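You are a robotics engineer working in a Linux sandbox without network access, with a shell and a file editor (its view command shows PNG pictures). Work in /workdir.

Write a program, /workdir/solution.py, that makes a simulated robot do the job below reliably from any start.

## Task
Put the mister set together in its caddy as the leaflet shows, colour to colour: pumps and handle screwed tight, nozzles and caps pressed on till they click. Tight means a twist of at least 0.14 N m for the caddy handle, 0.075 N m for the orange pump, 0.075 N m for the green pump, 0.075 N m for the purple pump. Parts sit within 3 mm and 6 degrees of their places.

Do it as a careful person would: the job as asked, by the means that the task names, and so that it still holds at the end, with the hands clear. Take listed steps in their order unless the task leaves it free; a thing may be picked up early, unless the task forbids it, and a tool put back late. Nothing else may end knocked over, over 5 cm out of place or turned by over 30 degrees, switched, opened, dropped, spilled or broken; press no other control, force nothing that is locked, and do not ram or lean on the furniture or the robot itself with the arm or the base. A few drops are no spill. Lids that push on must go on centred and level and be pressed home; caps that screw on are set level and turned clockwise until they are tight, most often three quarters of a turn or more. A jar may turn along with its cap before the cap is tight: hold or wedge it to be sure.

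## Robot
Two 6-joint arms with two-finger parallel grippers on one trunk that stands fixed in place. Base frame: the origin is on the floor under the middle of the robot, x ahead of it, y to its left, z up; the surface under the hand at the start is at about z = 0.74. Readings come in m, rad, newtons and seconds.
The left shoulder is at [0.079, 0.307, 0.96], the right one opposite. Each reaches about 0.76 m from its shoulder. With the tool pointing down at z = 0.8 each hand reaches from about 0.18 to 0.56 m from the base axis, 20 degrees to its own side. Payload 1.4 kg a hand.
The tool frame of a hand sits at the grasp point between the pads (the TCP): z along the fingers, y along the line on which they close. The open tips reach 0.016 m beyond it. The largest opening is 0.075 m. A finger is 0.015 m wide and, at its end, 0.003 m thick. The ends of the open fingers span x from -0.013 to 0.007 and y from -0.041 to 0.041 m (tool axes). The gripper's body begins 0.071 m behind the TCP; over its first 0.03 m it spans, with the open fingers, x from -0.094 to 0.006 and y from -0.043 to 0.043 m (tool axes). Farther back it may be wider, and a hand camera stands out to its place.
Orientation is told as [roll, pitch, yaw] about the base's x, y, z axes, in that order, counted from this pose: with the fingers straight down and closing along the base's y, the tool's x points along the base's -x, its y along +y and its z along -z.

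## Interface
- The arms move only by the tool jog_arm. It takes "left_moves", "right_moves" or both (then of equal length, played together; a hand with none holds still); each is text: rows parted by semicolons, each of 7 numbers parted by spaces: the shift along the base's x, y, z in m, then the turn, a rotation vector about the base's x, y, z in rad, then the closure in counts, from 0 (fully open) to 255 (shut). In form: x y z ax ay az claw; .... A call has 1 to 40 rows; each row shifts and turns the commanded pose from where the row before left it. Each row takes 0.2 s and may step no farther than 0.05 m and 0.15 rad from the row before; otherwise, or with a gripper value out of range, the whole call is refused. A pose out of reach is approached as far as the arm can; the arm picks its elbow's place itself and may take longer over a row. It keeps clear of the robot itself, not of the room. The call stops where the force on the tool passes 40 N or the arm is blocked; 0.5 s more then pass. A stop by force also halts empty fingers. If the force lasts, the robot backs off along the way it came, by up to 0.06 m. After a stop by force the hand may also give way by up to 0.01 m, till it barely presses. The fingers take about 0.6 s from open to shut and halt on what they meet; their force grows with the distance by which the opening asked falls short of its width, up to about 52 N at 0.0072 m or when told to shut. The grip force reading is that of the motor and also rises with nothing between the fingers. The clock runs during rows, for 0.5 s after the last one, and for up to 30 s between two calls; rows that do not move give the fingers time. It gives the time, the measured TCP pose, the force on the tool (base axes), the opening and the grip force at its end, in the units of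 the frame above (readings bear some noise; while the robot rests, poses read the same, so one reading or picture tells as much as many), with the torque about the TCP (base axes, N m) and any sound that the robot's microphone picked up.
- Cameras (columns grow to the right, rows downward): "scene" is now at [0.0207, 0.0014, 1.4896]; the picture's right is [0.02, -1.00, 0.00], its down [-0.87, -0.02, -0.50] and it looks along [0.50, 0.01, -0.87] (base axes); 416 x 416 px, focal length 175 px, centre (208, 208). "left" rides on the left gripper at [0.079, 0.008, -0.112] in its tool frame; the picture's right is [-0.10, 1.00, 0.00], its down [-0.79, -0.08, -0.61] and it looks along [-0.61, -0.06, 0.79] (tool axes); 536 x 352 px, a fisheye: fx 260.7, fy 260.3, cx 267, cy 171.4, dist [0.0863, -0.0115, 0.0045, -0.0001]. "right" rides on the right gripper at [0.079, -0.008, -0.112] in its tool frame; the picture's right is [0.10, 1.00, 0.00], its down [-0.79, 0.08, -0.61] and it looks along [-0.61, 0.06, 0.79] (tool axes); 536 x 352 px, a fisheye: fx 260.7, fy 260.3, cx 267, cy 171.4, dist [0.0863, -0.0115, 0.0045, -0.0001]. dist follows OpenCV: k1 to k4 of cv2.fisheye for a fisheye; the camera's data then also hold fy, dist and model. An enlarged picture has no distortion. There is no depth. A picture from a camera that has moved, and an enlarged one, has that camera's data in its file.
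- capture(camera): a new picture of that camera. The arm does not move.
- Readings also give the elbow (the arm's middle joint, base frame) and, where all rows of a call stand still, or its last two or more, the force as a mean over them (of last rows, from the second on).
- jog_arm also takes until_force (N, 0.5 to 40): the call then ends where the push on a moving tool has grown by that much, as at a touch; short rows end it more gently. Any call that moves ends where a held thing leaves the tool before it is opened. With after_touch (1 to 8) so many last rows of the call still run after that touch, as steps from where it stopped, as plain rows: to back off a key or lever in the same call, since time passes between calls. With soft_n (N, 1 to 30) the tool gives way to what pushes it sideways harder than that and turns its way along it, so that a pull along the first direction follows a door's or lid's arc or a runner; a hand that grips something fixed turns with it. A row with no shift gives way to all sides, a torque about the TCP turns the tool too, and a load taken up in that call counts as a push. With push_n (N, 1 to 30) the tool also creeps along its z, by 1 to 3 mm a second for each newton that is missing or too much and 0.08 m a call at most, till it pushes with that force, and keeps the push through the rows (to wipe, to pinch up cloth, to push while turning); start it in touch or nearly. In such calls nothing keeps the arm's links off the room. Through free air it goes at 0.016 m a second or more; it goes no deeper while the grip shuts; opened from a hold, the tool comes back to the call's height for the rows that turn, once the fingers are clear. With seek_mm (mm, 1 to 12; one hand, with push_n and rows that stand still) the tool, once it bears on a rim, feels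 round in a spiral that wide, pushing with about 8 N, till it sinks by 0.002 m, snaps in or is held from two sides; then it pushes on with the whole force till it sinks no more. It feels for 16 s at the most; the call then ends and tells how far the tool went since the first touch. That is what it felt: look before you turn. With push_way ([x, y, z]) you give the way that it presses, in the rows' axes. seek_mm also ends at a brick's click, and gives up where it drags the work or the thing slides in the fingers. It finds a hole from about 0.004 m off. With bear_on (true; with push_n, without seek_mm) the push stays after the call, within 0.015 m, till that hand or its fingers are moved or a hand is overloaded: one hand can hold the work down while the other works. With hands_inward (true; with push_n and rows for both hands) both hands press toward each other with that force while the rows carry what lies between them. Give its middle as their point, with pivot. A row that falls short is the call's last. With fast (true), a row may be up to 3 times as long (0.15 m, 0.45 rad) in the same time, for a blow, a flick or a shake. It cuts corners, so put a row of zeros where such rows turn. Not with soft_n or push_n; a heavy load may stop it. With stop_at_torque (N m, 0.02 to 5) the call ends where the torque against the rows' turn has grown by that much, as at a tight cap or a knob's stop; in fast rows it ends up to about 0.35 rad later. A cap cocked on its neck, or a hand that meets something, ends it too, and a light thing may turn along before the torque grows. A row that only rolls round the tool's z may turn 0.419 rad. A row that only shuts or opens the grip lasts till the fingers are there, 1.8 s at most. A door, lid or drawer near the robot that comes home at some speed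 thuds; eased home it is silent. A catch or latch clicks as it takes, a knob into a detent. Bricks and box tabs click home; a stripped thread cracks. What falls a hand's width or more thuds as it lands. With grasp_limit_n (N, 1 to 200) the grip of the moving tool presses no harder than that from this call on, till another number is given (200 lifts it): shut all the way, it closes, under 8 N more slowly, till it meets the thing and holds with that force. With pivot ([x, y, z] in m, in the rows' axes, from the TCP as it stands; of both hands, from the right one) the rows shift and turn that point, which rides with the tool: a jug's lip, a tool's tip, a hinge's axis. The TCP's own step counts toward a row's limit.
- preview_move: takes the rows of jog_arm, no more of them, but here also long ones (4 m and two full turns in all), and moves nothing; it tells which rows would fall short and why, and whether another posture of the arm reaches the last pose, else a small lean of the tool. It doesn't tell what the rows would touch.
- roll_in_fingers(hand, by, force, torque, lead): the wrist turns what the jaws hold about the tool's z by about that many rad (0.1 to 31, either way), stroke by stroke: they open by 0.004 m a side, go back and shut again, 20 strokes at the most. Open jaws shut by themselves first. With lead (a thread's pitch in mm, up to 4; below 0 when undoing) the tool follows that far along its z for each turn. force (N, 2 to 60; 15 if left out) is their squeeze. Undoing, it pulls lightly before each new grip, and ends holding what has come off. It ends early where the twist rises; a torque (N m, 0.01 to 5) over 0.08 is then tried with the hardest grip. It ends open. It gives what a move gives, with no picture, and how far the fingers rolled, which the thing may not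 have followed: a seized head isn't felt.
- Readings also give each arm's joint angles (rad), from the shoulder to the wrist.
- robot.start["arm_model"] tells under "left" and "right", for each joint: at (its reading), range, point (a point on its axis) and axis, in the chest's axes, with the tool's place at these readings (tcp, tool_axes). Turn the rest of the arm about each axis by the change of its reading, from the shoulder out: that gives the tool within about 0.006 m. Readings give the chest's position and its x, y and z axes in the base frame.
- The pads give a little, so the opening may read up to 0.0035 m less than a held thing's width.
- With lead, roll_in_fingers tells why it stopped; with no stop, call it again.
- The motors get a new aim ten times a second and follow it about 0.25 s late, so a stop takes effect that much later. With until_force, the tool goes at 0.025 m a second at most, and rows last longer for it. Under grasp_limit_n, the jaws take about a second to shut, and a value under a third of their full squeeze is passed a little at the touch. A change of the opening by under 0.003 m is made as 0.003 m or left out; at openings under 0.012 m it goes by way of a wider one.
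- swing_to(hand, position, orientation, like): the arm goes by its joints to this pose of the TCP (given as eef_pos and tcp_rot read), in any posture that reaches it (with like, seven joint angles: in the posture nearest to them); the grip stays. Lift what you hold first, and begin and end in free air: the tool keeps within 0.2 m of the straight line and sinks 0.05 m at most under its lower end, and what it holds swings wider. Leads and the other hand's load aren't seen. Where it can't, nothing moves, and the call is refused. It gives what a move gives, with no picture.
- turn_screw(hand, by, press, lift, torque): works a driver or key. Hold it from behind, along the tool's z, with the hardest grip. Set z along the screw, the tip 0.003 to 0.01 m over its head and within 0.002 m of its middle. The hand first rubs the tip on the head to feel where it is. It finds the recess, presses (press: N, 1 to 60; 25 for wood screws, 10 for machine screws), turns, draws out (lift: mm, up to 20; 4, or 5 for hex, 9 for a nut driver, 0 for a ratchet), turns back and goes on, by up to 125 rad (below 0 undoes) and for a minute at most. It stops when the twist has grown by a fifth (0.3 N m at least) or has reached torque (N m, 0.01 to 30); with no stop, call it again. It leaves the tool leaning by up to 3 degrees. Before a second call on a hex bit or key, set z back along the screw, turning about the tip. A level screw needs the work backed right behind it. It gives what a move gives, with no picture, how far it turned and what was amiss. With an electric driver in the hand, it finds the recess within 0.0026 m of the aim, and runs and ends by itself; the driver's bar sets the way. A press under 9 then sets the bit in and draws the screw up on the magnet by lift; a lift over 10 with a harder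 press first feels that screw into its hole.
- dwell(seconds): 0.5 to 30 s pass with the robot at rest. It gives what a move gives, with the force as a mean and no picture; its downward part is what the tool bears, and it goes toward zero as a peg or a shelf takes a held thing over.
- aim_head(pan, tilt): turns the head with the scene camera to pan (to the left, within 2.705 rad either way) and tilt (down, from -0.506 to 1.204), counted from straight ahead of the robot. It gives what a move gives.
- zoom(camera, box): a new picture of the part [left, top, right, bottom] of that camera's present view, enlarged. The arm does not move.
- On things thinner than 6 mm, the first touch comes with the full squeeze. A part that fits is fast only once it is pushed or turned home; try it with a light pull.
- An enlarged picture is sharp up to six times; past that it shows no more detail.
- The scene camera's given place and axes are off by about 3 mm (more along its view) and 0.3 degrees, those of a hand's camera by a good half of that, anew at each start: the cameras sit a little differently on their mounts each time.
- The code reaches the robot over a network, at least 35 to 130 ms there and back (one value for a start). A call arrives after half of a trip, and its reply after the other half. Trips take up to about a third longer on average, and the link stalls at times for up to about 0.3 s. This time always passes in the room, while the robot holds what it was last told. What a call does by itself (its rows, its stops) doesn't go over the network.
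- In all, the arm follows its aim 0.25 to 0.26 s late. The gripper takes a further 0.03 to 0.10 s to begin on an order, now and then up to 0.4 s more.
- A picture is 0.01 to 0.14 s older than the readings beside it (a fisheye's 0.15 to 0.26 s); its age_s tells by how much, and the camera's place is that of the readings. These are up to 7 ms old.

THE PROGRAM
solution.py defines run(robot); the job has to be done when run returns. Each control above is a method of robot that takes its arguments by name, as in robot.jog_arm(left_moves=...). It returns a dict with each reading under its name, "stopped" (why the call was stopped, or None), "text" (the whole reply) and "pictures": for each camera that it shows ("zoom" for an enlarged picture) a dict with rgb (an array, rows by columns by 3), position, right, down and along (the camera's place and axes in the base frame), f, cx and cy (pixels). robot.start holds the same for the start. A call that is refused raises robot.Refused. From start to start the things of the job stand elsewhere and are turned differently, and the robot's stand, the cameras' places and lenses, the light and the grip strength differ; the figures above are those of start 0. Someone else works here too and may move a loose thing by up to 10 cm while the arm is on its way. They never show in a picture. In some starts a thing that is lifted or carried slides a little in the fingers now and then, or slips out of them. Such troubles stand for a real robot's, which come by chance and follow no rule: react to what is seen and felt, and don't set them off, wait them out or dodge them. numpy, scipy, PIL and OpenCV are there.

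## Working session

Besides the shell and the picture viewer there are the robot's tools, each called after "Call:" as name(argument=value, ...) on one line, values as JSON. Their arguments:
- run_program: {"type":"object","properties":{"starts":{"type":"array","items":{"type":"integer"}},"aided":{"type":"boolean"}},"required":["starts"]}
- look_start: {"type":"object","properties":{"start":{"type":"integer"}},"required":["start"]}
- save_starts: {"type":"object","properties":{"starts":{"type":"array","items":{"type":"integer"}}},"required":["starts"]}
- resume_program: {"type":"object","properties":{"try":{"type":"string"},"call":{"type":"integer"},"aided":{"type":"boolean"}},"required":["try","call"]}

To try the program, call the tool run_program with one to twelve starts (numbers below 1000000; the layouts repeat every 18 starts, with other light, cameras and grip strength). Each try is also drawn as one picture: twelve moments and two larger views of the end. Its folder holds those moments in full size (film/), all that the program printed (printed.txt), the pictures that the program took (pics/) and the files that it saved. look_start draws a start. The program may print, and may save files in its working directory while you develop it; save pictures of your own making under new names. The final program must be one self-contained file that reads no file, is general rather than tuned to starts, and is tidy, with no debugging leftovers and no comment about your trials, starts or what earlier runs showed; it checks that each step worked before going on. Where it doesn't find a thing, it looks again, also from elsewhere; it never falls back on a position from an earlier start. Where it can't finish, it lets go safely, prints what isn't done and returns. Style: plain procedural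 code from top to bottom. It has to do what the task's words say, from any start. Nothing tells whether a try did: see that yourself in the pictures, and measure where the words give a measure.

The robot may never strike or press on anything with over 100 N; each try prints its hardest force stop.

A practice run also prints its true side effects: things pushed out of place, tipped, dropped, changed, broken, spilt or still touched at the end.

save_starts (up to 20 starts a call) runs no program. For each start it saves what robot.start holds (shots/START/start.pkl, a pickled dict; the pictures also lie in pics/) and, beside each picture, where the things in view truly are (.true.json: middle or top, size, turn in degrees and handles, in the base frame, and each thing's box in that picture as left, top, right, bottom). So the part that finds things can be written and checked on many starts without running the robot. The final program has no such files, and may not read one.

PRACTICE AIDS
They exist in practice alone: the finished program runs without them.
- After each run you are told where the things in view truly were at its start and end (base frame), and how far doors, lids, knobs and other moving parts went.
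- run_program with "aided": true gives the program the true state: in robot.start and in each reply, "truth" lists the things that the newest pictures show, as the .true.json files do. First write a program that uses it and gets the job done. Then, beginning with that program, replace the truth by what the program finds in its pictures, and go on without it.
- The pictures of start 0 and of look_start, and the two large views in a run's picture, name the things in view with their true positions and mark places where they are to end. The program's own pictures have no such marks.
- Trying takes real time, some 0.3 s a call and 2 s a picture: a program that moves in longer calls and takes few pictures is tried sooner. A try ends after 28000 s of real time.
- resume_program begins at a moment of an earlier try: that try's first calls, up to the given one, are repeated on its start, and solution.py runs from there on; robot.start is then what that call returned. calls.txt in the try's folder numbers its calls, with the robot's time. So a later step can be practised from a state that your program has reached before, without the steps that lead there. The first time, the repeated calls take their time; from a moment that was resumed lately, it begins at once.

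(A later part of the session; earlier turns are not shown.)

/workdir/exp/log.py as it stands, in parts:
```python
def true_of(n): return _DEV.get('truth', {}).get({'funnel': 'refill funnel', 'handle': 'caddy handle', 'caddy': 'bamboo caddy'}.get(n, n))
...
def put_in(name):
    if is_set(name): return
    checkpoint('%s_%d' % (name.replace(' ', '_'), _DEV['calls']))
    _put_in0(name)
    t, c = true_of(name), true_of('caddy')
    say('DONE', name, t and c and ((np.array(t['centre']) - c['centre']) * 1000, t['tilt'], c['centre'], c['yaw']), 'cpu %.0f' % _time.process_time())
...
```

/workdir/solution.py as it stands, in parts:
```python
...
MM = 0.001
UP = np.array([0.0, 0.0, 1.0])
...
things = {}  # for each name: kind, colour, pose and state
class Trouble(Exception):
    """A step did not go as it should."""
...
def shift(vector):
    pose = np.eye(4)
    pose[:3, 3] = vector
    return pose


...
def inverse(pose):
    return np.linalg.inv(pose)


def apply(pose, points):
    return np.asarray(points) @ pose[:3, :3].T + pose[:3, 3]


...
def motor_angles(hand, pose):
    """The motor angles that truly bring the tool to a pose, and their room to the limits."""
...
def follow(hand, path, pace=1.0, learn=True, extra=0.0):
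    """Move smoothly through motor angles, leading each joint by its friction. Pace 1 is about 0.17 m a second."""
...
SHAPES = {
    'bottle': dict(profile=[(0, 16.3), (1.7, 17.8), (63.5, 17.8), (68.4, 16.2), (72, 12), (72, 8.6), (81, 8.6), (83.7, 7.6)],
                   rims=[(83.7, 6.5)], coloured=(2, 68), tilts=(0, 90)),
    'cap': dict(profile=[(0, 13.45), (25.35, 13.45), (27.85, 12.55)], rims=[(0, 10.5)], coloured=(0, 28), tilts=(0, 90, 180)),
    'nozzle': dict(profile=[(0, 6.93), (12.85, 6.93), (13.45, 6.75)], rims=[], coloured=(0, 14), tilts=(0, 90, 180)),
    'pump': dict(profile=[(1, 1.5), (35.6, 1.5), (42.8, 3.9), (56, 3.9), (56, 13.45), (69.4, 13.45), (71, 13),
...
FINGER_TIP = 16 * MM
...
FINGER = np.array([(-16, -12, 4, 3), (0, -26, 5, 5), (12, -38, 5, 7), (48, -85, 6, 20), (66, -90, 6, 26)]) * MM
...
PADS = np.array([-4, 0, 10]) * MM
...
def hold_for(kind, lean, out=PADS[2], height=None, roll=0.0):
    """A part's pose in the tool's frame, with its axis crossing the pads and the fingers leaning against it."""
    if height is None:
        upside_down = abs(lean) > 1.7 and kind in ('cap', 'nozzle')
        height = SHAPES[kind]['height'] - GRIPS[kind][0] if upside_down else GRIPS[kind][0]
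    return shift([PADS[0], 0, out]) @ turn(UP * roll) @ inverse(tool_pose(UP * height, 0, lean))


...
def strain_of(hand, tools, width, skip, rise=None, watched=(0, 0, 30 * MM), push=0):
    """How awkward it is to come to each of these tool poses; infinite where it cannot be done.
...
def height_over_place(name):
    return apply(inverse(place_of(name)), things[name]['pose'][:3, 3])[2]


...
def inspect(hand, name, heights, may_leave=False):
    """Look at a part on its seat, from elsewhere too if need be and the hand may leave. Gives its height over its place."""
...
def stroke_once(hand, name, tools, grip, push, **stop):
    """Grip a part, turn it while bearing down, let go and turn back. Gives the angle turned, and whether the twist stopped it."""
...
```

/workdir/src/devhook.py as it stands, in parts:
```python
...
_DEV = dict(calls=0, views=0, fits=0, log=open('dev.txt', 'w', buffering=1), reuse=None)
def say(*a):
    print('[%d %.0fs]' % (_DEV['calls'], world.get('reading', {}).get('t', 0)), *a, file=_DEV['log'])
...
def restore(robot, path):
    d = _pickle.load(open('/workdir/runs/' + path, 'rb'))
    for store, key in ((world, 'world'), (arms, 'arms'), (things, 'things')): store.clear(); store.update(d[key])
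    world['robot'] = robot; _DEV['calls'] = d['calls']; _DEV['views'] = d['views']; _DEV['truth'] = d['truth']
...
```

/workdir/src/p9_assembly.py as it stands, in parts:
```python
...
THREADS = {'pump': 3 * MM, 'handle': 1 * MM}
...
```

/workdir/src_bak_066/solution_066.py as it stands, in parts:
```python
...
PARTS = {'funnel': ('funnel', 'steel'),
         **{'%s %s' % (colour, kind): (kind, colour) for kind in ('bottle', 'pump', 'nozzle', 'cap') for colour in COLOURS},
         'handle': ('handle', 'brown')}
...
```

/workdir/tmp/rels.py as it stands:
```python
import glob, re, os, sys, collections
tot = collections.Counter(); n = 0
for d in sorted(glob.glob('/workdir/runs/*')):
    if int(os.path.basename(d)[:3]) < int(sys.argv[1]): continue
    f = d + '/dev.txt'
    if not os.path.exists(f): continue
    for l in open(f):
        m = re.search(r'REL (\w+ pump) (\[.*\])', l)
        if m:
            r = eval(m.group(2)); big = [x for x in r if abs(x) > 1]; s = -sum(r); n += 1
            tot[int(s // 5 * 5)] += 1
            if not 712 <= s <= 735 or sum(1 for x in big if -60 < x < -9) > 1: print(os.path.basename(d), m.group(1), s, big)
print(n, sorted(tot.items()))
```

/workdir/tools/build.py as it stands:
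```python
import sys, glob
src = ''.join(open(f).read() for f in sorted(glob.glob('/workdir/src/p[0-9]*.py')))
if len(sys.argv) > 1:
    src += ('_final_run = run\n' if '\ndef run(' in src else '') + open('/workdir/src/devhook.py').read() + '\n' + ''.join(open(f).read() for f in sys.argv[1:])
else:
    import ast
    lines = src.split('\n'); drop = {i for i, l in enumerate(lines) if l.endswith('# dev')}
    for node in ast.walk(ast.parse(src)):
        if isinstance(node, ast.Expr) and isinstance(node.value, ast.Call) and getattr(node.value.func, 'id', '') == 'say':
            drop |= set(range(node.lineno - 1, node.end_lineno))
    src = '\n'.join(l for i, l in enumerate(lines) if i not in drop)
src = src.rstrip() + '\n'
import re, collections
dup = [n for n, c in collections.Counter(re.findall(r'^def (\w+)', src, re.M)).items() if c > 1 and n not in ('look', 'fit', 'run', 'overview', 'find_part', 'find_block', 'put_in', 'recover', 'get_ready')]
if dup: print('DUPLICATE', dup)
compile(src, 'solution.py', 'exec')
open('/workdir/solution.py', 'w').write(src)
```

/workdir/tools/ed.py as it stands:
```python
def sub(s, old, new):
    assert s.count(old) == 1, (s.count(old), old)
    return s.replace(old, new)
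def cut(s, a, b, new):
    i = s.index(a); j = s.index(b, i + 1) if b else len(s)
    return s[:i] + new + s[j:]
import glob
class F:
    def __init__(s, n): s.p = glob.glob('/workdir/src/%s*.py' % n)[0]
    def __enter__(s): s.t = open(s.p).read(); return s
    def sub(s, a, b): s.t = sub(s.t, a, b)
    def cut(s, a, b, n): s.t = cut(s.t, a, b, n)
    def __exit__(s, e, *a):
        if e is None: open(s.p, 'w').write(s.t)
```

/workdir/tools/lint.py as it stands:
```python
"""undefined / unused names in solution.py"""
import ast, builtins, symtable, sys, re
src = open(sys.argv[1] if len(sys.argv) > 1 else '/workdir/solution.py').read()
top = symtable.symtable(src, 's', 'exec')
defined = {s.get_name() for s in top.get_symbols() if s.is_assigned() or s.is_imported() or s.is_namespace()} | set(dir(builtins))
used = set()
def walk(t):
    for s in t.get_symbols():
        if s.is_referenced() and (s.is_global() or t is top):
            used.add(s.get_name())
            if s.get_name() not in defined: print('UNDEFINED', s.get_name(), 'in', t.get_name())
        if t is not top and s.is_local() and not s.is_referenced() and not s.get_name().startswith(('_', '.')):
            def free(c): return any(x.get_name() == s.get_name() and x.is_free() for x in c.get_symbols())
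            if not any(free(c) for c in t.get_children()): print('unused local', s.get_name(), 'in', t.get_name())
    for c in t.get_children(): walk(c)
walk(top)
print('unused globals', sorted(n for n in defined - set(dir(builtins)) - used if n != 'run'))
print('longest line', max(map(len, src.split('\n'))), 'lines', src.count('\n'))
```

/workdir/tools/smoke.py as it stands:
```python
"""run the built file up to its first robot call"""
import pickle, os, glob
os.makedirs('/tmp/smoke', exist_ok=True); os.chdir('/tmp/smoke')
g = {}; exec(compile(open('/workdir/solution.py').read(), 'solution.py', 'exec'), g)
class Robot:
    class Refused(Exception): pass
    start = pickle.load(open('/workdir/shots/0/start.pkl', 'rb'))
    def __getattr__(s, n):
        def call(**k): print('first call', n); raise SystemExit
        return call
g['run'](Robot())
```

```bash
cd /workdir && sed -n '/^def send/,/^def take_turn/p' solution.py | head -150; sed -n '/^def strain_of/,/^def around/p' solution.py; cat exp/e61.py | head -40
```

```text
def send(hand, aims, **options):
    """Command a list of motor angles, a row for each, splitting steps that would be too long."""
    arm = arms[hand]
    points = [arm['aim']]
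    for aim in np.clip(aims, arm['range'][:, 0] + 0.012, arm['range'][:, 1] - 0.012):
        ends = chain(arm, np.array([points[-1], aim]))[0]
        size = max(length(ends[1, :3, 3] - ends[0, :3, 3]) / 0.044, length(rotation_vector(ends[1] @ inverse(ends[0]))) / 0.135,
                   np.abs(aim - points[-1]).max() / 0.2)
        points.extend(np.linspace(points[-1], aim, int(size) + 2)[1:])
    rows = []
    for pose in chain(arm, np.array(points[1:]))[0]:
        # The robot rounds its rows, so each row makes up for what the last one left over.
        move = np.round(pose[:3, 3] - arm['command'][:3, 3], 4)
        spin = np.round(rotation_vector(pose @ inverse(arm['command'])), 4)
        arm['command'] = shift(move) @ about(arm['command'][:3, 3], turn(spin)) @ arm['command']
        rows.append('%.4f %.4f %.4f %.4f %.4f %.4f %d' % (*move, *spin, arm['claw']))
    for first in range(0, len(rows), 40):
        reading = take_reading(world['robot'].jog_arm(**{hand + '_moves': ';'.join(rows[first:first + 40])}, **options))
        if reading['stopped'] or hand + ' hand out of reach' in reading['text']:
            relax(hand)
            raise Stopped('the %s arm stopped: %s' % (hand, reading['stopped'] or 'out of reach'), reading)
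    arm['aim'] = np.array(points[-1])
    return reading


def follow(hand, path, pace=1.0, learn=True, extra=0.0):
    """Move smoothly through motor angles, leading each joint by its friction. Pace 1 is about 0.17 m a second."""
    arm = arms[hand]
    corners = np.vstack([arm['q'], path])
    fine = np.vstack([np.linspace(a, b, 8, endpoint=False) for a, b in zip(corners, corners[1:])] + [corners[-1]])
    poses = chain(arm, fine)[0]
    cost = np.maximum(length(np.diff(poses[:, :3, 3], axis=0)) / 0.036,
                      length(rotation_vector(poses[1:] @ inverse(poses[:-1]))) / 0.115) / pace
    run_length = np.r_[0, np.cumsum(cost + 1e-9)]
    count = int(np.ceil(run_length[-1]))
    speeds = np.ones(1) if count < 2 else np.r_[0.5, np.ones(count - 1), 0.5, 0.2]
    marks = np.cumsum(speeds) / speeds.sum() * run_length[-1]
    points = np.array([np.interp(marks, run_length, fine[:, j]) for j in range(6)]).T
    way = np.clip(np.diff(np.vstack([arm['q'], points]), axis=0) / (0.001 * speeds[:, None]), -1, 1)
    before = arm['q']
    reading = send(hand, points + arm['band'] * way - arm['bias'] + extra)
    if learn:
        miss = np.clip(arm['q'] - points[-1], -0.02, 0.02) * (np.abs(arm['q'] - before) > 0.01) * (np.abs(way[-1]) == 1)
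        arm['bias'] = arm['bias'] + 0.25 * miss
        arm['band'] = np.clip(arm['band'] - 0.1 * miss * way[-1], 0.4 * FRICTION_BAND, 2.5 * FRICTION_BAND)
    return reading


def line(hand, start, goal):
    """Motor angles along the straight line between two poses."""
    count = int(max(length(goal[:3, 3] - start[:3, 3]) / 0.012, length(rotation_vector(goal @ inverse(start))) / 0.08)) + 1
    return motor_angles(hand, np.array([between(start, goal, (k + 1) / count) for k in range(count)]))


def glide(hand, goal, pace=0.5, **options):
    """Move the tool along a straight line to a pose."""
    path, room = line(hand, tool_now(hand), goal)
    if room[-1] < -0.035:
        raise Trouble('a pose is out of reach of the %s arm' % hand)
    return follow(hand, path, pace, **options)


def rest(hand, rows=1, **options):
    return send(hand, [arms[hand]['aim']] * rows, **options)


def open_to(hand, width):
    arms[hand]['claw'] = int(np.clip(round(255 * (1 - width / FULL_OPENING)), 0, 255))
    rest(hand, 2)


def shut_on(hand, span):
    """Whether the fingers stand as far apart as they would on something of this width."""
    return abs(arms[hand]['width'] + 1.5 * MM - span) < 4.5 * MM


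def squeeze(hand, force, span=None):
    """Shut the fingers with a limited force. Tells whether they stop at the width that is expected."""
    arms[hand]['claw'] = 255
    rest(hand, 4, grasp_limit_n=force)
    if span and not shut_on(hand, span):
        rest(hand, 4)
    return not span or shut_on(hand, span)


def descent(hand, goal, drop):
    """Motor angles straight down to a pose, 3 mm apart."""
    heights = np.linspace(drop, 0, int(round(drop / (3 * MM))) + 1)
    return motor_angles(hand, np.array([shift(UP * height) @ goal for height in heights]))[0]


def lead_down(hand, goal):
    """By how much the command must lead the joints against their friction on the way down to a pose."""
    path = descent(hand, goal, 12 * MM)
    return FRICTION_BAND * np.clip((path[-1] - path[0]) / 0.004, -1, 1) * [0, 1, 1, 1, 0, 0]


def plunge(hand, goal, drop, lead):
    """Rise above a pose and come straight down to it without a halt, so that no joint sticks."""
    path = descent(hand, goal, drop)
    return send(hand, [path[0] - lead, path[0] - lead, path[0] + lead / 2, *(path[1:] + lead)])


def bearing(hand, q, point, force):
    """By how much the command must lead the motor angles q for a point of the tool to bear down with a force."""
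    tool = tool_at(hand, q)
    torque = jacobian(*chain(arms[hand], q)[1:], tool[..., :3, :3] @ point + tool[..., :3, 3])[..., :3] @ (-UP * force)
    return torque * (1 / STIFFNESS + arms[hand]['errors'][6:12])


def sink(hand, depth, point, force):
    """Go on straight down from where the command stands, then bear down with a force at a point of the tool."""
    arm = arms[hand]
    start = tool_now(hand)
    depths = np.linspace(0, depth, int(abs(depth) / (2.5 * MM)) + 2)
    path = motor_angles(hand, np.array([shift(-UP * d) @ start for d in depths]))[0]
    aims = arm['aim'] + path[1:] - path[0]
    load = bearing(hand, path[-1], point, force)
    return send(hand, [*aims, *np.linspace(aims[-1], aims[-1] + load, int(force / 3) + 2)[1:]])


# ---------------------------------------------------------------- shapes

# Round parts, in mm: the profile as (height, radius), the rims that show as lines, the heights of the coloured
# stretch, and the tilts (degrees) at which the part can rest on the table, the usual one first.
SHAPES = {
    'bottle': dict(profile=[(0, 16.3), (1.7, 17.8), (63.5, 17.8), (68.4, 16.2), (72, 12), (72, 8.6), (81, 8.6), (83.7, 7.6)],
                   rims=[(83.7, 6.5)], coloured=(2, 68), tilts=(0, 90)),
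    'cap': dict(profile=[(0, 13.45), (25.35, 13.45), (27.85, 12.55)], rims=[(0, 10.5)], coloured=(0, 28), tilts=(0, 90, 180)),
    'nozzle': dict(profile=[(0, 6.93), (12.85, 6.93), (13.45, 6.75)], rims=[], coloured=(0, 14), tilts=(0, 90, 180)),
    'pump': dict(profile=[(1, 1.5), (35.6, 1.5), (42.8, 3.9), (56, 3.9), (56, 13.45), (69.4, 13.45), (71, 13),
                          (71, 10.2), (78.4, 10.2), (78.4, 1.75), (86.9, 1.75)], rims=[], coloured=(56, 71), tilts=(90,)),
    'funnel': dict(profile=[(0, 3), (2, 4), (10.3, 4), (30.9, 18), (41, 18)], rims=[(41, 17)], coloured=(20, 41), tilts=(64, 180, 0)),
    'handle': dict(profile=[(0, 3), (2.3, 3), (2.3, 13), (3.3, 13), (10.2, 8.55), (15.3, 8.55), (15.3, 3.95), (119.2, 3.95),
                            (119.2, 8.6), (124.8, 14), (141.6, 14), (143.8, 12.8)], rims=[], coloured=(122.5, 143.5),
                   tilts=(0, 89.5, 180)),
}
for _shape in SHAPES.values():
    _shape.update(profile=np.array(_shape['profile']) * MM, rims=np.array(_shape['rims']).reshape(-1, 2) * MM,
                  coloured=np.array(_shape['coloured']) * MM, tilts=np.radians(_shape['tilts']))
    _shape['height'], _shape['radius'] = _shape['profile'].max(0)
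# The radius within which a part is white, so that it is lost against the table in an overexposed picture.
PALE = {'pump': 11 * MM}
# The radius of the opening in the foot of those parts whose outline does not tell one end from the other.
MOUTHS = {'nozzle': 2.9 * MM, 'cap': 10.5 * MM}

# Other things are sets of boxes, each with its middle and its half size.
BLOCKS = {kind: np.array(boxes).reshape(-1, 2, 3) * MM for kind, boxes in {
    'caddy': [(0, 0, 13, 76, 76, 13), (0, 0, 33, 3, 3, 7.5)],
    'rack': [(0, 0, 4, 40, 115, 4), (0, 0, 66, 23, 115, 4), (0, -109.5, 35, 23, 5.5, 27), (0, 109.5, 35, 23, 5.5, 27)],
def strain_of(hand, tools, width, skip, rise=None, watched=(0, 0, 30 * MM), push=0):
    """How awkward it is to come to each of these tool poses; infinite where it cannot be done.

    The tool comes along its fingers, or straight down from a rise. On the way its camera should see the watched point,
    and at the end it should be able to bear down with a push.
    """
    cost, balls = np.full(len(tools), np.inf), hand_balls(width)
    index = np.flatnonzero((tools[:, 2, 2] < -0.3) & (link_angles(arms[hand], tools)[1] > -0.1))
    index = index[(tools[index, 2, :3] @ balls[:, :3].T - balls[:, 3]).min(1) + tools[index, 2, 3] > world['table'] + 0.5 * MM]
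    if len(index):
        ways = np.array([tools[index]] * 3)
        ways[..., :3, 3] += np.array([0, 0.4, 1])[:, None, None] * (-STAND_OFF * tools[index, :3, 2] if rise is None else UP * rise)
        q, room = motor_angles(hand, ways)
        usable = room.min(0) > 0.03
        index, q, room, (near, far) = index[usable], q[:, usable], room.min(0)[usable], ways[1:, usable]
    if len(index):
        gap = clearance(hand, q.reshape(-1, 6), balls, skip, -10 * MM, 12 * MM).reshape(3, -1).min(0)
        sight = at_tools(near, np.linspace(watched, arms[hand]['mount'][:3, 3], 16)[1:])
        blind = np.any([distance_to(thing, sight).min(1) < 2 * MM for thing in others_than(*skip)], axis=0)
        blind = blind + 3 * (not in_field(hand, watched))
        barred = sum(length(length((far - pose) * [0.06, 0.06, 0.06, 1])) < 0.03 for pose in arms[hand]['barred'])
        cost[index] = np.where(gap > 0.5 * MM, 3 * blind + 8 * barred + ((12 * MM - gap) / (4 * MM)) ** 2
                               + (np.maximum(0.2 - room, 0) / 0.08) ** 2 + (np.maximum(1.25 - q[..., 2].min(0), 0) / 0.2) ** 2
                               + (1 + tools[index, 2, 2]) / 0.17 + 8 * np.abs(tools[index, 2, 1]) + 0.3 * q[0, :, 5] ** 2, np.inf)
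        if push:
            cost[index] += AWKWARD * ~can_bear_down(hand, q[0], balls, push)
    return cost


def around(name):
def body_gap(hand, q):
    balls = hand_balls(0.027); tools = chain(arms[hand], np.atleast_2d(q))[0]
    centres = balls[:, :3] @ tools[:, :3, :3].transpose(0, 2, 1) + tools[:, None, :3, 3]
    out = np.array([length(np.maximum(np.maximum(low - centres, centres - high), 0)) - radius - balls[:, 3] for low, high, radius in ROBOT_BODY])
    return out.min((0, 2)), np.unravel_index(np.argmin(out[:, 0]), out[:, 0].shape)
def experiment(robot):
    s = dict(robot.start); s['pictures'] = {c: robot.capture(camera=c)['pictures'][c] for c in ('scene', 'left', 'right')}
    robot.start = s
    start_up(robot)
    hand = 'left'; arm = arms[hand]
    q = arm['q']; arm['claw'] = 255
    say('q', q, 'gap', body_gap(hand, q))
    for f in (10, 20, 24, 30): say('f', f, (q + bearing(hand, q, np.zeros(3), f)), body_gap(hand, q + bearing(hand, q, np.zeros(3), f)))
    relax(hand)
    open_to(hand, 0.045)
    follow(hand, line(hand, tool_now(hand), shift(UP * 0.08) @ tool_now(hand))[0], 0.4)
    rng = np.random.default_rng(1)
    for k in range(30):
        yaw, lean, y, z = rng.uniform(-0.9, 0.9), rng.uniform(0.3, 1.1), rng.uniform(0.12, 0.5), rng.uniform(0.75, 0.86)
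        xs = np.linspace(0.46, 0.2, 27)
        poses = np.array([tool_pose([x, y, z], yaw, lean) for x in xs])
        qs, room = link_angles(arm, poses)
        cur, rows = arm['command'], []
        for p in poses:
            rows.append('%.4f %.4f %.4f %.4f %.4f %.4f %d' % (*(p[:3, 3] - cur[:3, 3]), *rotation_vector(p @ inverse(cur)), 165)); cur = p
        r = robot.preview_move(left_moves=';'.join(rows))
        import re
        txt = r['text'].replace('\n', ' | ')
        say('yaw %.2f lean %.2f y %.2f z %.2f' % (yaw, lean, y, z), txt[:330])
        say('   gaps', (body_gap(hand, qs)[0] * 1000).round().astype(int).tolist(), 'room<0 from row', np.argmax(room < 0) + 1)
```

```bash
cd /workdir && cat > exp/e70.py <<'EOF'
def rel_now():
    a, b = true_of('green pump'), true_of('green bottle')
    return a['yaw'] - b['yaw']
def screw_pump(hand, name, tools):
    def stroke(tools, offset, grip=45, push=24):
        before = rel_now()
        stroke_once(hand, name, shift(UP * offset * MM) @ tools, grip, push)
        return int((rel_now() - before + 180) % 360 - 180)
    def to_start(tools, offset):
        follow(hand, motor_angles(hand, shift(things[name]['pose'][:3, 3] + UP * offset * MM) @ tools[::-1])[0], 0.8, learn=False)
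    inspect(hand, name, [height_over_place(name)])
    total, gains = 0, []
    for k in range(8):
        gains.append(stroke(tools, 4, *((25, 6) if k < 4 else (45, 24))))
        if k % 2: inspect(hand, name, [max(6 + sum(gains) / 120, 0) * MM])
    say('GAINS run down at +4', gains, sum(gains))
    for offset in (0, 4, -2, 2, 6, 0, 4):
        to_start(tools[::-1], 4)
        back = [stroke(tools[::-1], 4) for _ in range(2)]
        to_start(tools, 4)
        inspect(hand, name, [sum(back) / 120 * MM])
        gains = []
        for k in range(4):
            gains.append(stroke(tools, offset))
            if k % 2: inspect(hand, name, [max((sum(back) + sum(gains)) / 120, 0) * MM])
        more = [stroke(tools, 4) for _ in range(2 if sum(back) + sum(gains) > 3 else 0)]
        say('GAINS offset', offset, 'back', back, 'on', gains, 'short', sum(back) + sum(gains), 'then at +4', more)
def experiment(robot):
    restore(robot, '065_start238/cp_green_pump_371.pkl')
    put_in('green pump')
EOF
python3 tools/build.py exp/log.py exp/e70.py && python3 -m py_compile solution.py && echo ok
```

```text
DUPLICATE ['take_reading', 'screw_pump', 'screw']
ok
```

Call:
resume_program(try="065_start238", call=371, aided=true)

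```text
start 238: the program ran to its end; ended at 1177 s after 233 calls; force stops 0; side effects: mister green is still touched; picture: runs/070_start238/film.png
truly, at the start (base frame, m): bamboo caddy middle [0.526, -0.06, 0.76], turned -67.0 degrees; orange bottle middle [0.601, 0.308, 0.782], turned 155.0 degrees; green bottle middle [0.419, 0.15, 0.782], turned 103.0 degrees; purple bottle middle [0.604, 0.089, 0.782], turned 152.0 degrees; refill funnel middle [0.57, -0.323, 0.813], turned -165.0 degrees; caddy handle middle [0.459, 0.253, 0.812], turned -148.0 degrees; orange pump middle [0.43, -0.285, 0.753], turned 147.0 degrees; orange nozzle middle [0.369, -0.436, 0.747], turned 69.0 degrees; orange cap middle [0.346, 0.129, 0.754], turned -169.0 degrees; green pump middle [0.352, -0.174, 0.753], turned 15.0 degrees; green nozzle middle [0.518, -0.445, 0.747], turned -46.0 degrees; green cap middle [0.528, 0.276, 0.754], turned 6.0 degrees; purple pump middle [0.363, -0.342, 0.753], turned 161.0 degrees; purple nozzle middle [0.405, -0.3, 0.747], turned -111.0 degrees; purple cap middle [0.485, 0.161, 0.754], turned -92.0 degrees; soap box middle [0.465, 0.435, 0.748], turned -84.0 degrees
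truly, at the end (base frame, m): bamboo caddy middle [0.527, -0.059, 0.76], turned -67.0 degrees; orange bottle middle [0.476, -0.038, 0.791], turned 111.0 degrees; green bottle middle [0.55, -0.002, 0.793], turned 147.0 degrees; purple bottle middle [0.578, -0.079, 0.791], turned -19.0 degrees; refill funnel middle [0.506, -0.11, 0.77], turned -143.0 degrees; caddy handle middle [0.459, 0.253, 0.812], turned -148.0 degrees; orange pump middle [0.43, -0.285, 0.753], turned 147.0 degrees; orange nozzle middle [0.369, -0.436, 0.747], turned 69.0 degrees; orange cap middle [0.346, 0.129, 0.754], turned -169.0 degrees; green pump middle [0.551, 0.001, 0.813], turned -84.0 degrees; green nozzle middle [0.518, -0.445, 0.747], turned -46.0 degrees; green cap middle [0.528, 0.276, 0.754], turned 6.0 degrees; purple pump middle [0.578, -0.079, 0.81], turned 13.0 degrees; purple nozzle middle [0.405, -0.3, 0.747], turned -111.0 degrees; purple cap middle [0.485, 0.161, 0.754], turned -92.0 degrees; pump holder middle [0.562, -0.299, 0.775], turned -76.0 degrees
truly, parts that move: pink mailer right front ear turns from 90 (shut) to 0 (open) degrees: -0 at the start, -0 to -0 on the way, -0 at the end
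= 'pump' else screw_handle)(hand, name, tools)
    ~~~~~~~~~~~~~~~~~~~~~~~~~~~~~~~~~~~~~~~~~~~~~~~~^^^^^^^^^^^^^^^^^^^
  File "solution.py", line 2736, in screw_pump
    gains.append(stroke(tools, offset))
                 ~~~~~~^^^^^^^^^^^^^^^
  File "solution.py", line 2719, in stroke
    stroke_once(hand, name, shift(UP * offset * MM) @ tools, grip, push)
    ~~~~~~~~~~~^^^^^^^^^^^^^^^^^^^^^^^^^^^^^^^^^^^^^^^^^^^^^^^^^^^^^^^^^
  File "solution.py", line 2370, in stroke_once
    raise Trouble('the fingers have missed the %s' % name)
<run_path>.Trouble: the fingers have missed the green pump
```

```bash
cd /workdir && d=$(ls -d runs/* | tail -1); echo $d; grep "GAINS\|strokes\|Error\|Trouble\|END" $d/dev.txt | cut -c1-200; grep "inspect" $d/dev.txt | sed 's/.*off//' | tr '\n' ';' | cut -c1-1500
```

```text
runs/070_start238
[407 729s]  strokes green pump right lean 50 sweep 108 cost 3.2
[475 876s] GAINS run down at +4 [-104, -105, -106, -106, -106, -105, -87, 0] -719
[522 985s] GAINS offset 0 back [100, 106] on [-106, -56, -37, -4] short 3 then at +4 []
[569 1096s] GAINS offset 4 back [95, 106] on [-107, -97, 0, 0] short -3 then at +4 []
    raise Trouble('the fingers have missed the %s' % name)
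<run_path>.Trouble: the fingers have missed the green pump
[604 1177s] END cpu 8
 [ 0.03 -0.03  5.61] tilt 1.5 share 0.88; [-0.02  0.01  6.39] tilt 1.8 share 0.92; [-0.09  0.05  4.92] tilt 1.1 share 0.93; [-0.04  0.02  3.98] tilt 1.1 share 0.91; [-0.03 -0.01  2.3 ] tilt 1.4 share 0.93; [-0.05  0.    0.32] tilt 1.1 share 0.88; [-0.01  0.04 -0.19] tilt 1.2 share 0.89; [0.02 0.08 1.69] tilt 1.9 share 0.93; [-0.11  0.05 -0.81] tilt 1.0 share 0.90; [-0.08  0.07 -1.02] tilt 0.7 share 0.92; [-0.09  0.08  0.62] tilt 1.1 share 0.88; [-0.06  0.1  -1.44] tilt 1.5 share 0.84; [-0.07  0.11 -1.28] tilt 1.4 share 0.80; [0.13 0.3  1.63] tilt 1.9 share 0.87; [-0.08  0.02 -0.14] tilt 0.2 share 0.91;
```

```bash
cd /workdir && cp src_bak_066/solution_066.py solution.py
cat > tmp/relh.py <<'EOF'
import glob, re, os
for d in sorted(glob.glob('/workdir/runs/*')):
    f = d + '/dev.txt'
    if not os.path.exists(f): continue
    t = open(f).read()
    for m in re.finditer(r'REL handle (\[.*\])', t):
        r = eval(m.group(1)); tw = re.findall(r'stroke grip \d+ push 8: turned (-?\d+) twist (-?[\d.]+) (\S+)', t[:m.start()])
        print(os.path.basename(d), -sum(r), [x for x in r if abs(x) > 1][-4:], [(a, b) for a, b, c in tw[-4:]])
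EOF
python3 tmp/relh.py; grep -n "def plan_strokes" -B6 -A22 src/p9_assembly.py
```

```text
058_start202 1440 [-107, -107, -39, -5] [('107', '0.113'), ('107', '0.121'), ('38', '-0.075'), ('2', '-0.257')]
058_start203 1440 [-107, -108, -31, -8] [('107', '0.116'), ('108', '0.090'), ('31', '-0.236'), ('11', '-0.155')]
058_start204 1441 [-107, -107, -35, -7] [('107', '0.047'), ('107', '0.061'), ('38', '-0.144'), ('12', '-0.109')]
058_start205 1440 [-108, -107, -33, -6] [('108', '0.016'), ('107', '0.085'), ('32', '-0.097'), ('18', '-0.097')]
058_start206 1436 [-108, -108, -31, -5] [('108', '0.074'), ('108', '0.124'), ('31', '-0.088'), ('12', '-0.171')]
058_start207 1440 [-107, -107, -29, -11] [('107', '0.123'), ('108', '0.061'), ('30', '-0.199'), ('9', '-0.120')]
058_start208 1440 [-107, -106, -38, -10] [('107', '0.085'), ('107', '0.079'), ('38', '-0.224'), ('15', '-0.101')]
058_start209 1439 [-107, -107, -38, -6] [('107', '0.071'), ('107', '0.074'), ('38', '-0.182'), ('11', '-0.213')]
058_start210 1440 [-108, -108, -26, -12] [('108', '0.095'), ('108', '0.053'), ('26', '-0.145'), ('13', '-0.202')]
058_start211 1438 [-108, -107, -34, -8] [('107', '0.047'), ('107', '0.079'), ('34', '-0.210'), ('32', '-0.268')]
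058_start212 1439 [-108, -108, -34, -11] [('107', '0.124'), ('107', '0.075'), ('34', '-0.147'), ('17', '-0.233')]
058_start213 1440 [-96, -92, -7, -6] [('95', '0.131'), ('95', '0.336'), ('6', '-0.257'), ('8', '-0.175')]
063_start237 792 [-95, -95, -96, -27] [('96', '0.102'), ('96', '0.088'), ('28', '-0.186'), ('4', '-0.263')]
065_start218 1455 [-107, -108, -56, -7] [('107', '0.069'), ('107', '0.019'), ('56', '-0.142'), ('10', '-0.157')]
065_start238 1439 [-108, -107, -39, -11] [('107', '0.103'), ('107', '0.093'), ('47', '-0.116'), ('81', '-0.214')]
065_start254 1440 [-106, -106, -39, -7] [('107', '0.012'), ('107', '0.039'), ('39', '-0.124'), ('16', '-0.139')]
323-
324-# For each kind: the thread's pitch.
325-THREADS = {'pump': 3 * MM, 'handle': 1 * MM}
326-STROKE_STEP = np.radians(6)
327-
328-
329:def plan_strokes(name):
330-    """The hand, and its poses about the foot of a part, for the longest easy stroke clockwise."""
331-    kind, foot = things[name]['kind'], shift(place_of(name)[:3, 3] + UP * FITS[things[name]['kind']]['rest'] / 2)
332-    best = (-np.inf, None, None)
333-    for hand, lean in itertools.product(HANDS, np.radians(np.arange(-20, 61, 10))):
334-        yaws = azimuth_from(hand, foot[:3, 3]) + np.arange(np.pi, -np.pi, -STROKE_STEP)
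335-        tools = np.array([turn(UP * yaw) for yaw in yaws]) @ inverse(hold_for(kind, lean))
336-        cost = strain_of(hand, foot @ tools, GRIPS[kind][1] + 12 * MM, around(name), 12 * MM, push=PUSHES[kind])
337-        q = motor_angles(hand, foot @ tools)[0]
338-        cost[1:][np.abs(np.diff(q, axis=0)).max(1) > 0.4] = np.inf
339-        for count in range(4, 19):
340-            windows = np.lib.stride_tricks.sliding_window_view(cost, count + 1)
341-            scores = 5 * np.log(count) - (windows.max(1) + windows.mean(1)) / 2
342-            if scores.max() > best[0]:
343-                best = (scores.max(), hand, tools[np.argmax(scores):][:count + 1])
344-                note = (np.degrees(lean), count * 6, windows[np.argmax(scores)].max())  # dev
345-    if best[1] is None:
346-        raise Cramped('neither hand has room to turn the %s' % name, foot[:3, 3])
347-    say(' strokes', name, best[1], 'lean %.0f sweep %d cost %.1f' % note)
348-    return best[1:]
349-
350-
351-def stroke_once(hand, name, tools, grip, push, **stop):
```

```bash
cd /workdir && cat > tmp/hs.py <<'EOF'
import glob, re, os, numpy as np
last, two, leans = [], [], []
for d in sorted(glob.glob('/workdir/runs/05[02378]_*') + glob.glob('/workdir/runs/065_*')):
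    f = d + '/dev.txt'
    if not os.path.exists(f): continue
    for m in re.finditer(r'strokes (\w+ pump) (\w+) lean (-?\d+) sweep (\d+)(.*?)DONE \1 \(array\(\[[^\]]*?(\d+)\. *\]', open(f).read(), re.S):
        hs = [float(x.split()[-1]) for x in re.findall(r'inspect %s off \[([^\]]*)\]' % m.group(1), m.group(5))]
        if len(hs) < 4: continue
        leans.append(int(m.group(3)))
        if m.group(6) != '50': print(os.path.basename(d), m.group(1), 'lean', m.group(3), hs, m.group(6))
        else: last.append(hs[-2] - hs[-1]); two.append(hs[-3] - hs[-1])
last, two = np.array(last), np.array(two)
print(len(last), 'last round: sd %.2f' % last.std(), np.percentile(last, [1, 5, 25, 50, 75, 95, 99]).round(2))
print('two rounds', np.percentile(two, [1, 5, 25, 50, 75, 95, 99]).round(2))
print(np.unique(leans, return_counts=True))
EOF
python3 tmp/hs.py; sed -n '/^def stroke_once/,/^def screw_handle/p' src/p9_assembly.py
```

```text
050_start144 green pump lean 40 [6.39, 5.7, 4.32, 2.27, 1.47, 1.09, 0.6] 51
052_start178 purple pump lean 50 [6.16, 5.0, 3.09, 1.58, 0.63, 0.26, -0.13] 51
178 last round: sd 0.34 [-0.88 -0.72 -0.15  0.02  0.19  0.55  0.67]
two rounds [-0.06  0.1   0.73  0.94  1.24  1.74  2.04]
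(array([ 0, 10, 20, 30, 40, 50]), array([55, 25, 33, 13, 37, 17]))
def stroke_once(hand, name, tools, grip, push, **stop):
    """Grip a part, turn it while bearing down, let go and turn back. Gives the angle turned, and whether the twist stopped it."""
    arm, kind = arms[hand], things[name]['kind']
    tools = shift(things[name]['pose'][:3, 3]) @ tools
    axis = things[name]['pose'][:3, 3] + UP * GRIPS[kind][0]
    point = apply(inverse(tools[0]), axis)
    path = motor_angles(hand, tools)[0]
    follow(hand, [path[0]], 0.3, learn=False)
    if not squeeze(hand, grip, GRIPS[kind][1]):
        raise Trouble('the fingers have missed the %s' % name)
    pressed = path + bearing(hand, path, point, push)
    pressed += np.clip(np.gradient(pressed, axis=0) / 0.003, -1, 1) * arm['band'] - arm['bias']
    send(hand, np.linspace(arm['aim'], pressed[0], push // 5 + 2)[1:])
    before = tool_now(hand)
    try:
        reading = send(hand, pressed[1:], **stop)
    except Stopped as stopped:
        reading = stopped.args[1]
        if not stop or 'orque' not in str(reading['stopped']):
            raise
    turned = -rotation_vector(tool_now(hand) @ inverse(before))[2]
    say('   stroke grip %d push %d: turned %.0f twist %.3f' % (grip, push, np.degrees(turned), twist_of(reading, hand, axis)), reading['stopped'],
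        'at', (apply(tool_now(hand), point) - axis) * 1000, 'F', reading[hand + '_ft_force'])
    end = np.argmin(length(path - arm['q']))
    send(hand, np.linspace(arm['aim'], arm['q'] - arm['bias'], push // 5 + 2)[1:])
    open_to(hand, GRIPS[kind][1] + 12 * MM)
    follow(hand, path[end::-1], 0.8, learn=False)
    return turned, bool(reading['stopped'])


def screw_pump(hand, name, tools):
    """Run a pump down on its bottle, then tighten it while bearing down so hard that the bottle holds in its socket."""
    height, turned, tightened, sunk = inspect(hand, name, [height_over_place(name)]), things[name].get('turned', 0.0), 0.0, 0.0
    while tightened < np.radians(240) or sunk > 0.7 * MM:
        if turned > np.radians(2600):
            raise Trouble('the %s does not run down its thread' % name)
        down = height < 2.5 * MM
        push = PUSHES['pump'] if down else min(6 + 6 * int(turned / np.radians(400)), PUSHES['pump'])
        angle = 0.0
        while angle < np.radians(130):
            angle += max(stroke_once(hand, name, tools, 45 if push > 10 else 25, push)[0], STROKE_STEP)
        turned = things[name]['turned'] = turned + angle
        tightened += angle * (down and turned > np.radians(750))
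        sunk = height - inspect(hand, name, [max(height - angle / (2 * np.pi) * THREADS['pump'], 0), height])
        height -= sunk
    if height > 2.8 * MM:
        raise Trouble('the %s is not down on its bottle' % name)


def screw_handle(hand, name, tools):
```

```bash
cd /workdir && PYTHONPATH=tools python3 - <<'EOF'
from ed import F
with F('p9') as f:
    f.sub('''def plan_strokes(name):
''', '''def turning_hold(kind, lean):
    """The hold for turning a part. On a pump the fingertips keep high on the collar, lest they drag the bottle by its shoulder."""
    tips = (FINGER_TIP - PADS[2]) * np.cos(lean) + (FINGER[0, 2] - PADS[0]) * abs(np.sin(lean))
    return hold_for(kind, lean, height=SHAPES[kind]['coloured'][0] + 4 * MM + tips if kind == 'pump' else None)


def plan_strokes(name):
''')
    f.sub("for yaw in yaws]) @ inverse(hold_for(kind, lean))\n        cost = strain_of(hand, foot @ tools", "for yaw in yaws]) @ inverse(turning_hold(kind, lean))\n        cost = strain_of(hand, foot @ tools")
    f.sub('''    """Run a pump down on its bottle, then tighten it while bearing down so hard that the bottle holds in its socket."""
    height, turned, tightened, sunk = inspect(hand, name, [height_over_place(name)]), things[name].get('turned', 0.0), 0.0, 0.0
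    while tightened < np.radians(240) or sunk > 0.7 * MM:
        if turned > np.radians(2600):
            raise Trouble('the %s does not run down its thread' % name)
        down = height < 2.5 * MM
''', '''    """Run a pump down on its bottle, then tighten it while bearing down so hard that the bottle holds in its socket.

    It counts as tight once it has sunk no more over two rounds of such strokes.
    """
    heights, turned, hard_rounds = [inspect(hand, name, [height_over_place(name)])], things[name].get('turned', 0.0), 0
    while hard_rounds < 2 or heights[-3] - heights[-1] > 0.55 * MM:
        if turned > np.radians(3400):
            raise Trouble('the %s does not run down its thread' % name)
        down = heights[-1] < 2.5 * MM
''')
    f.sub('''        tightened += angle * (down and turned > np.radians(750))
        sunk = height - inspect(hand, name, [max(height - angle / (2 * np.pi) * THREADS['pump'], 0), height])
        height -= sunk
    if height > 2.8 * MM:
''', '''        hard_rounds += down and turned > np.radians(750)
        heights.append(inspect(hand, name, [max(heights[-1] - angle / (2 * np.pi) * THREADS['pump'], 0), heights[-1]]))
    if heights[-1] > 2.8 * MM:
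''')
EOF
sed -n '/^def turning_hold/,/^def plan_strokes/p;/^def screw_pump/,/^def screw_handle/p' src/p9_assembly.py
python3 tools/build.py && python3 tools/lint.py | grep -v "unused local"; OMP_NUM_THREADS=1 python3 tools/smoke.py 2>&1 | tail -2
OMP_NUM_THREADS=1 python3 - <<'EOF'
import sys; sys.path.insert(0,'/workdir')
import solution as s, numpy as np
for lean in (-20,0,10,20,30,40,50,60):
    h = s.turning_hold('pump', np.radians(lean)); t = s.inverse(h)
    corners = s.apply(t, np.array([[4,0,16],[-12,0,16]])*s.MM)
    print(lean, 'grip', (s.apply(t, s.PADS)*1000).round(1), 'corner z', (corners[:,2]*1000).round(1), 'corner x', (corners[:,0]*1000).round(1))
EOF
```

```text
def turning_hold(kind, lean):
    """The hold for turning a part. On a pump the fingertips keep high on the collar, lest they drag the bottle by its shoulder."""
    tips = (FINGER_TIP - PADS[2]) * np.cos(lean) + (FINGER[0, 2] - PADS[0]) * abs(np.sin(lean))
    return hold_for(kind, lean, height=SHAPES[kind]['coloured'][0] + 4 * MM + tips if kind == 'pump' else None)


def plan_strokes(name):
def screw_pump(hand, name, tools):
    """Run a pump down on its bottle, then tighten it while bearing down so hard that the bottle holds in its socket.

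    It counts as tight once it has sunk no more over two rounds of such strokes.
    """
    heights, turned, hard_rounds = [inspect(hand, name, [height_over_place(name)])], things[name].get('turned', 0.0), 0
    while hard_rounds < 2 or heights[-3] - heights[-1] > 0.55 * MM:
        if turned > np.radians(3400):
            raise Trouble('the %s does not run down its thread' % name)
        down = heights[-1] < 2.5 * MM
        push = PUSHES['pump'] if down else min(6 + 6 * int(turned / np.radians(400)), PUSHES['pump'])
        angle = 0.0
        while angle < np.radians(130):
            angle += max(stroke_once(hand, name, tools, 45 if push > 10 else 25, push)[0], STROKE_STEP)
        turned = things[name]['turned'] = turned + angle
        hard_rounds += down and turned > np.radians(750)
        heights.append(inspect(hand, name, [max(heights[-1] - angle / (2 * np.pi) * THREADS['pump'], 0), heights[-1]]))
    if heights[-1] > 2.8 * MM:
        raise Trouble('the %s is not down on its bottle' % name)


def screw_handle(hand, name, tools):
unused globals []
longest line 140 lines 2595
first call jog_arm
-20 grip [-0.   0.  68.4] corner z [65.5 60. ] corner x [-9.6  5.5]
0 grip [ 0.  0. 66.] corner z [60. 60.] corner x [-8.  8.]
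10 grip [ 0.   0.  67.3] corner z [60.  62.8] corner x [-6.8  8.9]
20 grip [ 0.   0.  68.4] corner z [60.  65.5] corner x [-5.5  9.6]
30 grip [-0.   0.  69.2] corner z [60. 68.] corner x [-3.9  9.9]
40 grip [ 0.   0.  69.7] corner z [60.  70.3] corner x [-2.3 10. ]
50 grip [-0.  0. 70.] corner z [60.  72.3] corner x [-0.5  9.7]
60 grip [-0.   0.  69.9] corner z [60.  73.9] corner x [1.2 9.2]
```

```bash
cd /workdir && cat > exp/pumps.py <<'EOF'
_put_in1 = put_in
def put_in(name):
    if PARTS[name][0] == 'nozzle': raise RuntimeError('pumps done')
    _put_in1(name)
def experiment(robot):
    _DEV['max troubles'] = 8
    try: _final_run(robot)
    except RuntimeError as e: print(e)
EOF
python3 tools/build.py exp/log.py exp/pumps.py && OMP_NUM_THREADS=1 python3 tools/smoke.py 2>&1 | tail -2
```

```text
DUPLICATE ['take_reading', 'screw']
first call jog_arm
```

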